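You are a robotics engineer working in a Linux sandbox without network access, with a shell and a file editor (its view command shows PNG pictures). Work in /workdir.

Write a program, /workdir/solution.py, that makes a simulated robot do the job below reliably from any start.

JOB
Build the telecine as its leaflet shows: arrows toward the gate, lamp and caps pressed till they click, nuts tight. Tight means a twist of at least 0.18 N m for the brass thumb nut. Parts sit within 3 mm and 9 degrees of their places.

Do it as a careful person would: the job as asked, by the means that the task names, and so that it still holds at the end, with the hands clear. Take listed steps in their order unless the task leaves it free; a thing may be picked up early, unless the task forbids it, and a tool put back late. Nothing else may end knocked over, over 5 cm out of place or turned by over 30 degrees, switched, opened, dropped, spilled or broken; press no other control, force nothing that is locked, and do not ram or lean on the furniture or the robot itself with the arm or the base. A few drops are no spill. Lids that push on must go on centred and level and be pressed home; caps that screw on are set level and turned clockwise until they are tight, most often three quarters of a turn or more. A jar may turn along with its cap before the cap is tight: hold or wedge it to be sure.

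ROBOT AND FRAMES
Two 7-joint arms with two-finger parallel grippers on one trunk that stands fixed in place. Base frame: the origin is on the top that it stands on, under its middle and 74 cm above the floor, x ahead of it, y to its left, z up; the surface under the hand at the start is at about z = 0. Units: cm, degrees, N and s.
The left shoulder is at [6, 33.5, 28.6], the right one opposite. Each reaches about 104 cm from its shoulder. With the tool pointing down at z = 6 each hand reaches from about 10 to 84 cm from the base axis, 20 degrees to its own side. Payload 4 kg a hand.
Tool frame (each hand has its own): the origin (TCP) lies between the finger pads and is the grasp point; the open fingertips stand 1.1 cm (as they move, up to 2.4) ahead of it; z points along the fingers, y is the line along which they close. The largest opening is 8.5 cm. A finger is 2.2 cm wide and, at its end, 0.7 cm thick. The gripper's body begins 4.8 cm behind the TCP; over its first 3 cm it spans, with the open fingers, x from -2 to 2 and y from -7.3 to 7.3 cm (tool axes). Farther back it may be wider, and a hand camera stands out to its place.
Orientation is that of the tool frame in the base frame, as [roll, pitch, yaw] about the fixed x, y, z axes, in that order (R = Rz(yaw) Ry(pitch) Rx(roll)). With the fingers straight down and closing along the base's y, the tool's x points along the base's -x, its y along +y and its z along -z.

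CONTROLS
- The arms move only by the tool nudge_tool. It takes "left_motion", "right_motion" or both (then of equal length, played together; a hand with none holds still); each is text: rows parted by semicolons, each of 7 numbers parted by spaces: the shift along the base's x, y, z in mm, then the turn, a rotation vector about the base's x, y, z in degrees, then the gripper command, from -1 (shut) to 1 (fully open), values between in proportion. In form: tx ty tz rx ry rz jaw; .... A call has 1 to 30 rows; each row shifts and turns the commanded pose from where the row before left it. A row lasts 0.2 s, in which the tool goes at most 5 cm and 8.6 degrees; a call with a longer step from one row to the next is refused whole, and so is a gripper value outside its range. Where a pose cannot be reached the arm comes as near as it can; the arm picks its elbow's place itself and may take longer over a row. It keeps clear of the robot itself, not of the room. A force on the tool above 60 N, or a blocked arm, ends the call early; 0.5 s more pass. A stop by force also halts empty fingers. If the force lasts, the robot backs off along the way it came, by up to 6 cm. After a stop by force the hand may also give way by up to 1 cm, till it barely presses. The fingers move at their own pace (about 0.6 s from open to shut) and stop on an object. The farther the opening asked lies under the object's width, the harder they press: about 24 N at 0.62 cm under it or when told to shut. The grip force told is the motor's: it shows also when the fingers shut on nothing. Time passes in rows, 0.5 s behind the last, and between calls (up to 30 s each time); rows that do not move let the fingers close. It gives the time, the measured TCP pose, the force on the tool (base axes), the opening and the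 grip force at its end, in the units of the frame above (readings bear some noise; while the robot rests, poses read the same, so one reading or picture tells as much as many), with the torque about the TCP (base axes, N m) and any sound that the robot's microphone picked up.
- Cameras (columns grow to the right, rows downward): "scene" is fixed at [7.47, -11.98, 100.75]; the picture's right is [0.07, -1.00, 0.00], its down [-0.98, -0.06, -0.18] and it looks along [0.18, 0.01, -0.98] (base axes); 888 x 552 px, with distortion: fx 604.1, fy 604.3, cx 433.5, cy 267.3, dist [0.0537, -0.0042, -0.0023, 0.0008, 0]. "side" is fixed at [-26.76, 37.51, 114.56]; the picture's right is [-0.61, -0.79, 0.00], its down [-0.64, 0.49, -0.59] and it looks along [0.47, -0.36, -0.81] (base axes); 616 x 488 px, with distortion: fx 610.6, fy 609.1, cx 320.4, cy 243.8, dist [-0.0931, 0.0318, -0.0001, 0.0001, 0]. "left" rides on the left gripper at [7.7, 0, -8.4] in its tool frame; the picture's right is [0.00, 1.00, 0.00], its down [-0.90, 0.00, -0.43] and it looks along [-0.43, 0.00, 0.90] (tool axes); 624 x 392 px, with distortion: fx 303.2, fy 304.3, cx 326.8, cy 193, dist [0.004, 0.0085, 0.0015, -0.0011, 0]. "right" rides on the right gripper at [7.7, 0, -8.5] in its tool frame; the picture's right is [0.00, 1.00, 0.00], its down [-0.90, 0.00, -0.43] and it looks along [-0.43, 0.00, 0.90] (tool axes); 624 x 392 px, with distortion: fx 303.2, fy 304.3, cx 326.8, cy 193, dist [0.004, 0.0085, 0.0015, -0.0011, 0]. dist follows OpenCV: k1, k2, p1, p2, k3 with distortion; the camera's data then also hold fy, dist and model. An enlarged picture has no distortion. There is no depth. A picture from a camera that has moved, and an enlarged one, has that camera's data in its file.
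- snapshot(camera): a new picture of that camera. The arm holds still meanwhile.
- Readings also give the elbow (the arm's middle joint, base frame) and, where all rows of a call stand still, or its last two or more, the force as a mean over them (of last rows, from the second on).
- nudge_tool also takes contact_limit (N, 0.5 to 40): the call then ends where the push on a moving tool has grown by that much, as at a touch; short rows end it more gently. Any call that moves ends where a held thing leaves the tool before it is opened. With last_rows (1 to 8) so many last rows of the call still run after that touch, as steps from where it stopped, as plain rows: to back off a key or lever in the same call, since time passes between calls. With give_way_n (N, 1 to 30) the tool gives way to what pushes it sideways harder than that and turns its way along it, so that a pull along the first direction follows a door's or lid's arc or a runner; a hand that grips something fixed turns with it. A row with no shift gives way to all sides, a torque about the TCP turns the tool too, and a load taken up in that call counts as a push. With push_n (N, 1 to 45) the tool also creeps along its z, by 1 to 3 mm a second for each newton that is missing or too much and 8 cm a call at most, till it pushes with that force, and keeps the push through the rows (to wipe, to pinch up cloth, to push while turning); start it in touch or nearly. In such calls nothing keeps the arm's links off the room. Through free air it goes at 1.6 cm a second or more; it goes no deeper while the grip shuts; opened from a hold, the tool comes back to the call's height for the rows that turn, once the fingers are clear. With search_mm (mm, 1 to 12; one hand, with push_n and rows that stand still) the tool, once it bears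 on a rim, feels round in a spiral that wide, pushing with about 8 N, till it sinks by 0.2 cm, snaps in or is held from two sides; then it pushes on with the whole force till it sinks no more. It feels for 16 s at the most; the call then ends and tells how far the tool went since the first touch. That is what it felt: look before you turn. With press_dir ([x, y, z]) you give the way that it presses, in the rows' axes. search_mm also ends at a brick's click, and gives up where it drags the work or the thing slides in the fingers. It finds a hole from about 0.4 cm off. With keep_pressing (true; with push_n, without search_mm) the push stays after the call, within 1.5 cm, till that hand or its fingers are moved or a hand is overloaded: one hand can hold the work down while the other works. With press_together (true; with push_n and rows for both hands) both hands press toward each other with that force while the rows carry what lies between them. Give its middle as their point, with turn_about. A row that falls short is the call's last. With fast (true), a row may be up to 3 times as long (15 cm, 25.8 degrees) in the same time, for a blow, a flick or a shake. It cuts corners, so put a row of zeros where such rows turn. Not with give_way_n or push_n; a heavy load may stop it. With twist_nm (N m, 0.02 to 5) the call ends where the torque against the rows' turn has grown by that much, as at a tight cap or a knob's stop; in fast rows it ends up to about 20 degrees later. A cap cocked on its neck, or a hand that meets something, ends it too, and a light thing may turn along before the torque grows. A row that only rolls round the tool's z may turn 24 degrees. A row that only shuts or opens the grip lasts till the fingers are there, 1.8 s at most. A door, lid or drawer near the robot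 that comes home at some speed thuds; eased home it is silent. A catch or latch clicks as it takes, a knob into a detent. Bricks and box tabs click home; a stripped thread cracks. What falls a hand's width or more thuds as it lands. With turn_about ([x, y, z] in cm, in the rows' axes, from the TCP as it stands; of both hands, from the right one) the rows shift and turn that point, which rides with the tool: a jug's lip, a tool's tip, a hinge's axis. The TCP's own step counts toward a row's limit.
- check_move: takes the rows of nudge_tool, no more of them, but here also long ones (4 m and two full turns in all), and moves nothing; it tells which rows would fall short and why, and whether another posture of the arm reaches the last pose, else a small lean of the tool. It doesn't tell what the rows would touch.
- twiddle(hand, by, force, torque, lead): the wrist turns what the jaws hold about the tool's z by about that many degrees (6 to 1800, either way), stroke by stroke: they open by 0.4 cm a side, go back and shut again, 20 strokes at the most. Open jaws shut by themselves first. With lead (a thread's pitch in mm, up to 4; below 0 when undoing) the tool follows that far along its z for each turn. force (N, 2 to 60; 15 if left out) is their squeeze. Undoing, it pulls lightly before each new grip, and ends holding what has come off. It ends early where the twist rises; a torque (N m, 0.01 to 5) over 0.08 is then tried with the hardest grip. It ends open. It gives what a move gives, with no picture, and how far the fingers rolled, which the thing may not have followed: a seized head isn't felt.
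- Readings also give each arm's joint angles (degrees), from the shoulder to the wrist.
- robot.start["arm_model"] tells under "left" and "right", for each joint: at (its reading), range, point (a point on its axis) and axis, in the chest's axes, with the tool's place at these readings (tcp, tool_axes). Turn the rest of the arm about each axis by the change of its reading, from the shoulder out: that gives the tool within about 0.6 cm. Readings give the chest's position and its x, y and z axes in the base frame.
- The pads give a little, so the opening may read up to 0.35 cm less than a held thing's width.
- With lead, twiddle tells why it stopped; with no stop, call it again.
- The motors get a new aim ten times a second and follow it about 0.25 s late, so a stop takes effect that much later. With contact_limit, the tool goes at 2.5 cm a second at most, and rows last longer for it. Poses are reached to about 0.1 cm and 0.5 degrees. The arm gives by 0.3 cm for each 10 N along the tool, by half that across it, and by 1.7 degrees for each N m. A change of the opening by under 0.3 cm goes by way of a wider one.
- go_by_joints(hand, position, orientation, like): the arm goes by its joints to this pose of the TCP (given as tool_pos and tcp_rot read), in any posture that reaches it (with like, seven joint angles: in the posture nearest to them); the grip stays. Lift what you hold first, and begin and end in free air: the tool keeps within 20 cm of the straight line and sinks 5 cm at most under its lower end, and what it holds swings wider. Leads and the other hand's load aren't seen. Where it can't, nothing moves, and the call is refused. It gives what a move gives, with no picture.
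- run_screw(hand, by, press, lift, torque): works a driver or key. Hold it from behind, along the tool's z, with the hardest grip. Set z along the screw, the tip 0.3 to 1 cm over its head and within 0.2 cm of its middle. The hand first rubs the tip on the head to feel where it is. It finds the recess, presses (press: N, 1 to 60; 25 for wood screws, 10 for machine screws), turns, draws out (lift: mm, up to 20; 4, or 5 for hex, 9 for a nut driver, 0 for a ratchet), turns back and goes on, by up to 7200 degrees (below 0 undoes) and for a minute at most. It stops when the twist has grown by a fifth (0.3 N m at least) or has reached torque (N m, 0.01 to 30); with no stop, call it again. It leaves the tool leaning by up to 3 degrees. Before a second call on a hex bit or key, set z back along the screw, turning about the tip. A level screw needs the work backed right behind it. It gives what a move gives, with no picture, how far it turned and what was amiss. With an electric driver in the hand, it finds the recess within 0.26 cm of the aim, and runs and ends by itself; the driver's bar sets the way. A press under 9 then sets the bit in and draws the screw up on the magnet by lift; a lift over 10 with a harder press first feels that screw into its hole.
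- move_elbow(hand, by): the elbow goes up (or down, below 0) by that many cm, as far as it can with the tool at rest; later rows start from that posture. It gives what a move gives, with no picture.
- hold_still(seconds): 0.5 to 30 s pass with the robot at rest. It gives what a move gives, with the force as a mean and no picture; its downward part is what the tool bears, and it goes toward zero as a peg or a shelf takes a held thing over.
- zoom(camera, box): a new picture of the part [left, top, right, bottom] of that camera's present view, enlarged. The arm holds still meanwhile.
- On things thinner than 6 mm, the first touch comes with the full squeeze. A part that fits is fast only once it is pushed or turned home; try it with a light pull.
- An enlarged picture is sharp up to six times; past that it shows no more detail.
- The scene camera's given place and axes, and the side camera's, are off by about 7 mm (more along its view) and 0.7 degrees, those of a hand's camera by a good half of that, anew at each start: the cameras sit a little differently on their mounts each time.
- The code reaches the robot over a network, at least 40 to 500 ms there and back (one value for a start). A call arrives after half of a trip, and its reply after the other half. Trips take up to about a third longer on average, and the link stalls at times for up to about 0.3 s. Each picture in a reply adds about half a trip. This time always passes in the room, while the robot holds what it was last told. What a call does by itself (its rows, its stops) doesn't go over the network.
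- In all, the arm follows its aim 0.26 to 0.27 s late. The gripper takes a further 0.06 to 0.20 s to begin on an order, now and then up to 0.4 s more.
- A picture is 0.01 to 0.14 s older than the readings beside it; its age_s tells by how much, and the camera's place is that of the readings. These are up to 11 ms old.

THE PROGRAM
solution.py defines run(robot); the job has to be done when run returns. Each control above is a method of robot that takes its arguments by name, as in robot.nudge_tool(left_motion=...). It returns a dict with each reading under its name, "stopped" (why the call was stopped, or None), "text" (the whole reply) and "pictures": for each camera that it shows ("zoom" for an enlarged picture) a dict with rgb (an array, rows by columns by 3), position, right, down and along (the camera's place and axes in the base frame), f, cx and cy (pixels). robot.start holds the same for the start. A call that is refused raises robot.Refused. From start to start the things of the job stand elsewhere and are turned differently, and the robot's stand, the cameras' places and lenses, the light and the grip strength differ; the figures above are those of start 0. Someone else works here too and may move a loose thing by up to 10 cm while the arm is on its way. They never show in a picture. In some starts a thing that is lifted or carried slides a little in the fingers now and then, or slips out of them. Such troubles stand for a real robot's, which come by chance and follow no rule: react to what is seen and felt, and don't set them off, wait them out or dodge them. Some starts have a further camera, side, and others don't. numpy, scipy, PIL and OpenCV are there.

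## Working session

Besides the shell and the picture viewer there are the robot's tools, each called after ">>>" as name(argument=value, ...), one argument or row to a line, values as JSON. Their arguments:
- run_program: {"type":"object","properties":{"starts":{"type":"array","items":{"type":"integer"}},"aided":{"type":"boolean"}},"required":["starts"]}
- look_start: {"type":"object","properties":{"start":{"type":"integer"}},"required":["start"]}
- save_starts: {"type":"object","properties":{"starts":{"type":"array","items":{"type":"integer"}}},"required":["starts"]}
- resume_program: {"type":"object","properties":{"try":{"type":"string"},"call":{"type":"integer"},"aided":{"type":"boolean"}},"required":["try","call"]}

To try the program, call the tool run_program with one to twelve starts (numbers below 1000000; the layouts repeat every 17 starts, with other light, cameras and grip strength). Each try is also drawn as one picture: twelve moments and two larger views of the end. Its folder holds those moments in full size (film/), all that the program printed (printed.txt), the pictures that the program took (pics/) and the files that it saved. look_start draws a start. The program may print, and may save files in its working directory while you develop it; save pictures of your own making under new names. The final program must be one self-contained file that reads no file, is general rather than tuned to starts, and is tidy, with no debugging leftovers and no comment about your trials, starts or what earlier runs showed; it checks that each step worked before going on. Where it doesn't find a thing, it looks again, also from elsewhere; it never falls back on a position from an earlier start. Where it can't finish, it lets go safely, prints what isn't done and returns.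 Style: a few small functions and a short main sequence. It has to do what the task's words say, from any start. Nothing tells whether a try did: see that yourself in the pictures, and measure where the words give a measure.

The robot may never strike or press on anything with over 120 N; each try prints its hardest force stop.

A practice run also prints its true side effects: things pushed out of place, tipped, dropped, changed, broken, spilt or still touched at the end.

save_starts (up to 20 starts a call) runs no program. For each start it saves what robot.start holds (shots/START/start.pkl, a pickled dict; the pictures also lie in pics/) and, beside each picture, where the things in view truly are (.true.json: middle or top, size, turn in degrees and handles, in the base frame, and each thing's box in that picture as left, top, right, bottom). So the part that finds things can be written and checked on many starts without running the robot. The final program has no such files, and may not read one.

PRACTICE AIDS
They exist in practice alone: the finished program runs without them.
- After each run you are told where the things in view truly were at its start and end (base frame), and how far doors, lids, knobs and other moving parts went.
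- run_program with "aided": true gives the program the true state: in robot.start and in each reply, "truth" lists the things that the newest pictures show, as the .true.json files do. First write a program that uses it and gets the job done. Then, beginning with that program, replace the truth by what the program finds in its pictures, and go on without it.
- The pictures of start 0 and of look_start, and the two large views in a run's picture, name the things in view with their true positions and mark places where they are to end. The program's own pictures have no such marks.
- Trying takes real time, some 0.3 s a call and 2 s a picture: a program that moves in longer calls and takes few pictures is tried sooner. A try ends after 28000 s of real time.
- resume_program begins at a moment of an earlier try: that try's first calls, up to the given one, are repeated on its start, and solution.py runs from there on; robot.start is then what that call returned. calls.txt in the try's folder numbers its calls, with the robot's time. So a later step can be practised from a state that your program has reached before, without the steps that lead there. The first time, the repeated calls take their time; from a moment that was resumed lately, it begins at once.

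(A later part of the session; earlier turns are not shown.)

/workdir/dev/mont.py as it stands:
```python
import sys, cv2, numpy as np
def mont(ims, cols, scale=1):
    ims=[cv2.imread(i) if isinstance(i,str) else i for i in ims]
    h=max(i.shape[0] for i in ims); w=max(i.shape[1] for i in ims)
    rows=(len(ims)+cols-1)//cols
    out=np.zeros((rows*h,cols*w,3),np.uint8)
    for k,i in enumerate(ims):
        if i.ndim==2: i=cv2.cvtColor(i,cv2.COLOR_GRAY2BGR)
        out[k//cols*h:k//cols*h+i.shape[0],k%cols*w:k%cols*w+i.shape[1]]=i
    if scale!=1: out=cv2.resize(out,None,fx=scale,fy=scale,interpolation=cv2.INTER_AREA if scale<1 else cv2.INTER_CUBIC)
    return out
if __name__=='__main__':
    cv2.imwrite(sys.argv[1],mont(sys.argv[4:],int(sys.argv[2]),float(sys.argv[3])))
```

View /workdir/view/m.png

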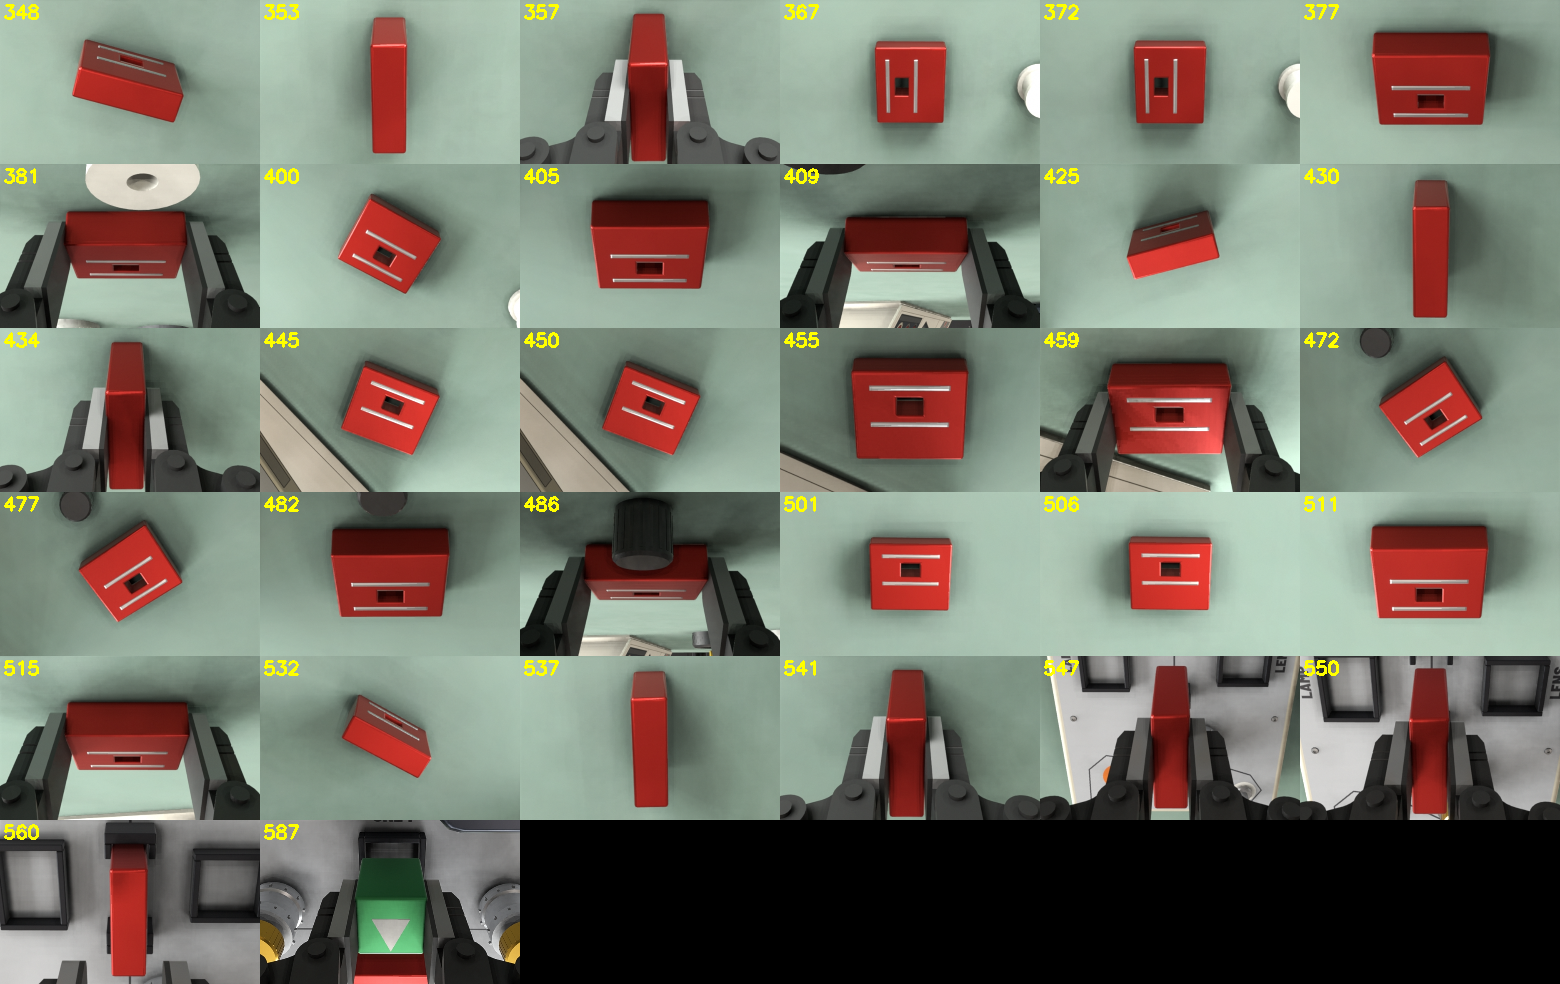

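```bash
cd /workdir && cat > dev/tmp.py <<'EOF'
import glob,cv2,numpy as np
from mont import mont
out=[]
for d in sorted(glob.glob('runs/03[01]_*')):
    im=cv2.imread(sorted(glob.glob(d+'/film/11_*'))[0]); h=cv2.cvtColor(im,cv2.COLOR_BGR2HSV)
    f=lambda m: cv2.GaussianBlur(np.float32(m),(0,0),20)
    s=f(((h[...,0]<5)|(h[...,0]>172))&(h[...,1]>130))*f((abs(h[...,0]-68.)<14)&(h[...,1]>120))
    y,x=np.unravel_index(s.argmax(),s.shape)
    c=cv2.getRectSubPix(im,(250,230),(float(x),float(y))); cv2.putText(c,d[-3:],(3,18),0,.6,(0,0,200),2); out.append(c)
cv2.imwrite('view/m.png',mont(out,6))
EOF
python3 dev/tmp.py; cmp solution.py runs/031_start260/solution.py && cmp solution.py runs/030_start233/solution.py && echo same; grep -n "open(\|print(\|sleep\|hold_still\|truth" solution.py | grep -v "hand.open\|def open"; wc -l solution.py
```

```text
same
1467:            print(f'Setback: {setback}.')
1478:    print(f'Not fitted: {", ".join(kind.name for kind, _ in to_do)}.' if to_do else 'The telecine is built.')
1478 solution.py
```

View /workdir/view/m.png

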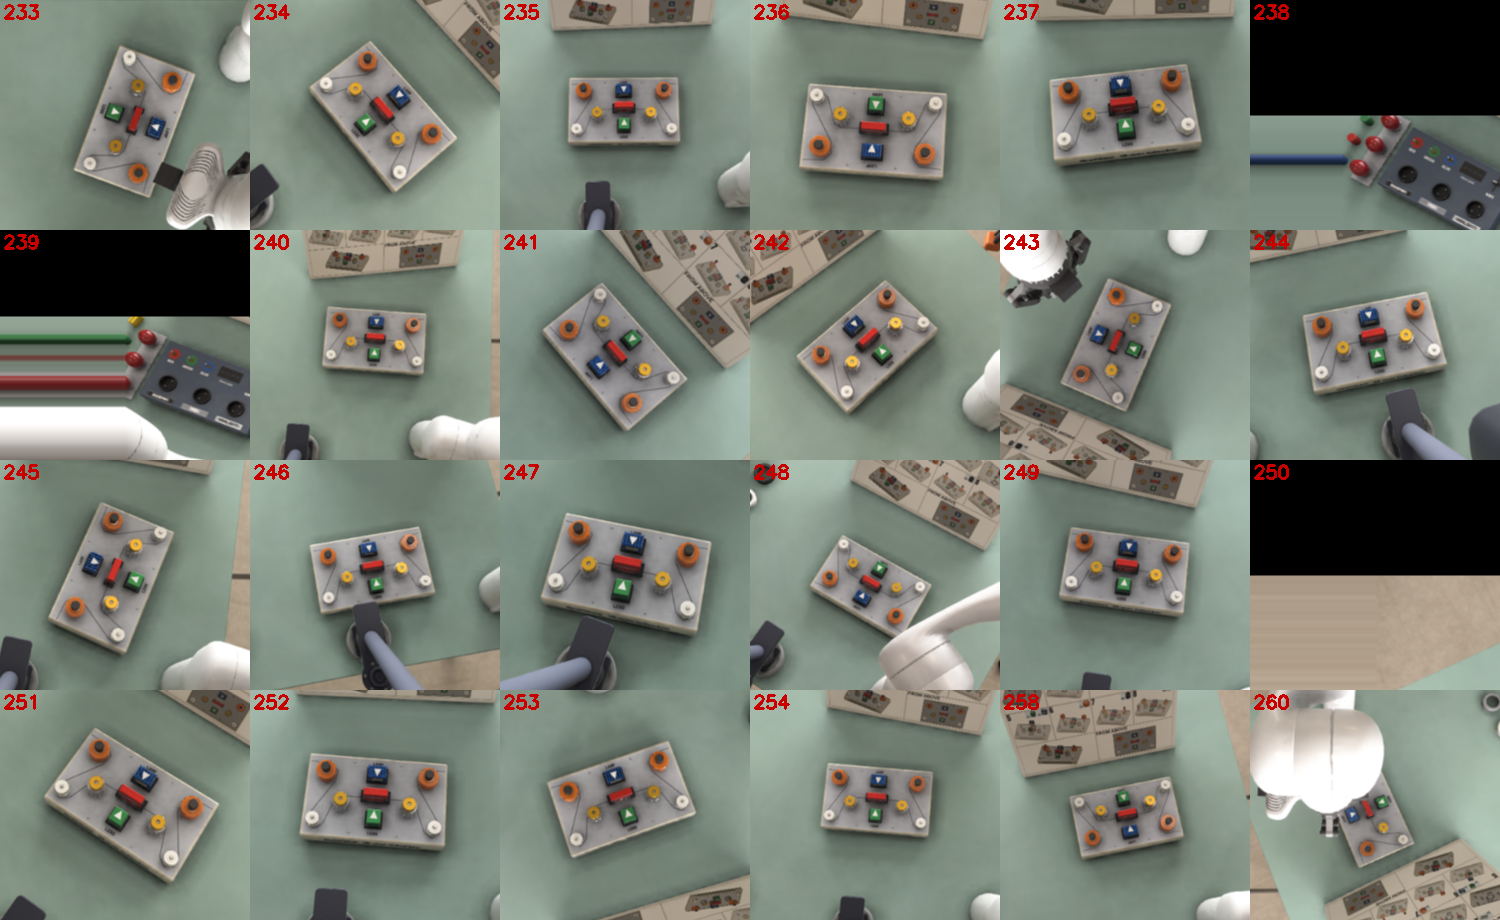

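```bash
cd /workdir && cat > dev/tmp.py <<'EOF'
import glob,cv2
from mont import mont
out=[]
for d in ['030_start238','030_start239','031_start250','031_start260']:
    last=[f for f in sorted(glob.glob(f'runs/{d}/pics/*.png')) if 'left' in f or 'right' in f][-1]
    for f in (sorted(glob.glob(f'runs/{d}/film/11_*'))[0],last):
        im=cv2.imread(f); s=min(440/im.shape[1],330/im.shape[0]); im=cv2.resize(im,None,fx=s,fy=s,interpolation=cv2.INTER_AREA); cv2.putText(im,d[-3:],(3,18),0,.6,(0,0,200),2); out.append(im)
cv2.imwrite('view/m.png',mont(out,4))
EOF
python3 dev/tmp.py
```

```text
(no output)
```

View /workdir/view/m.png

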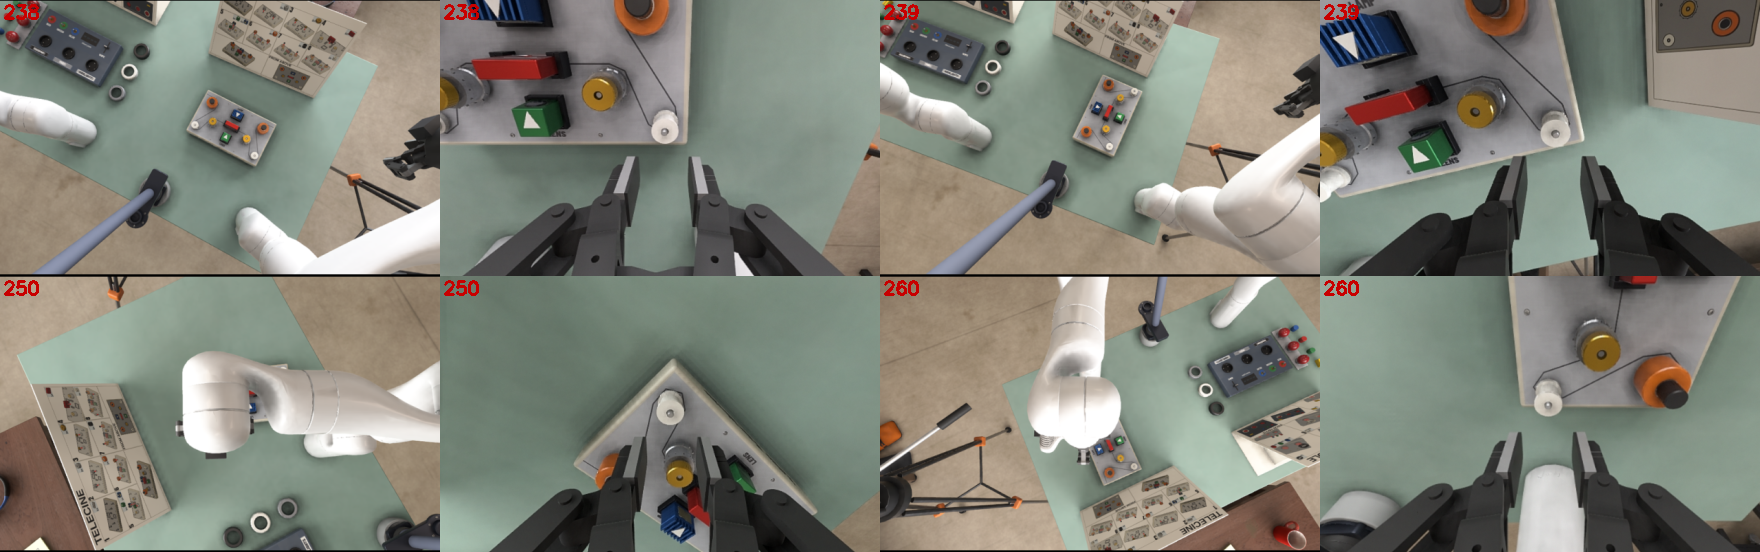

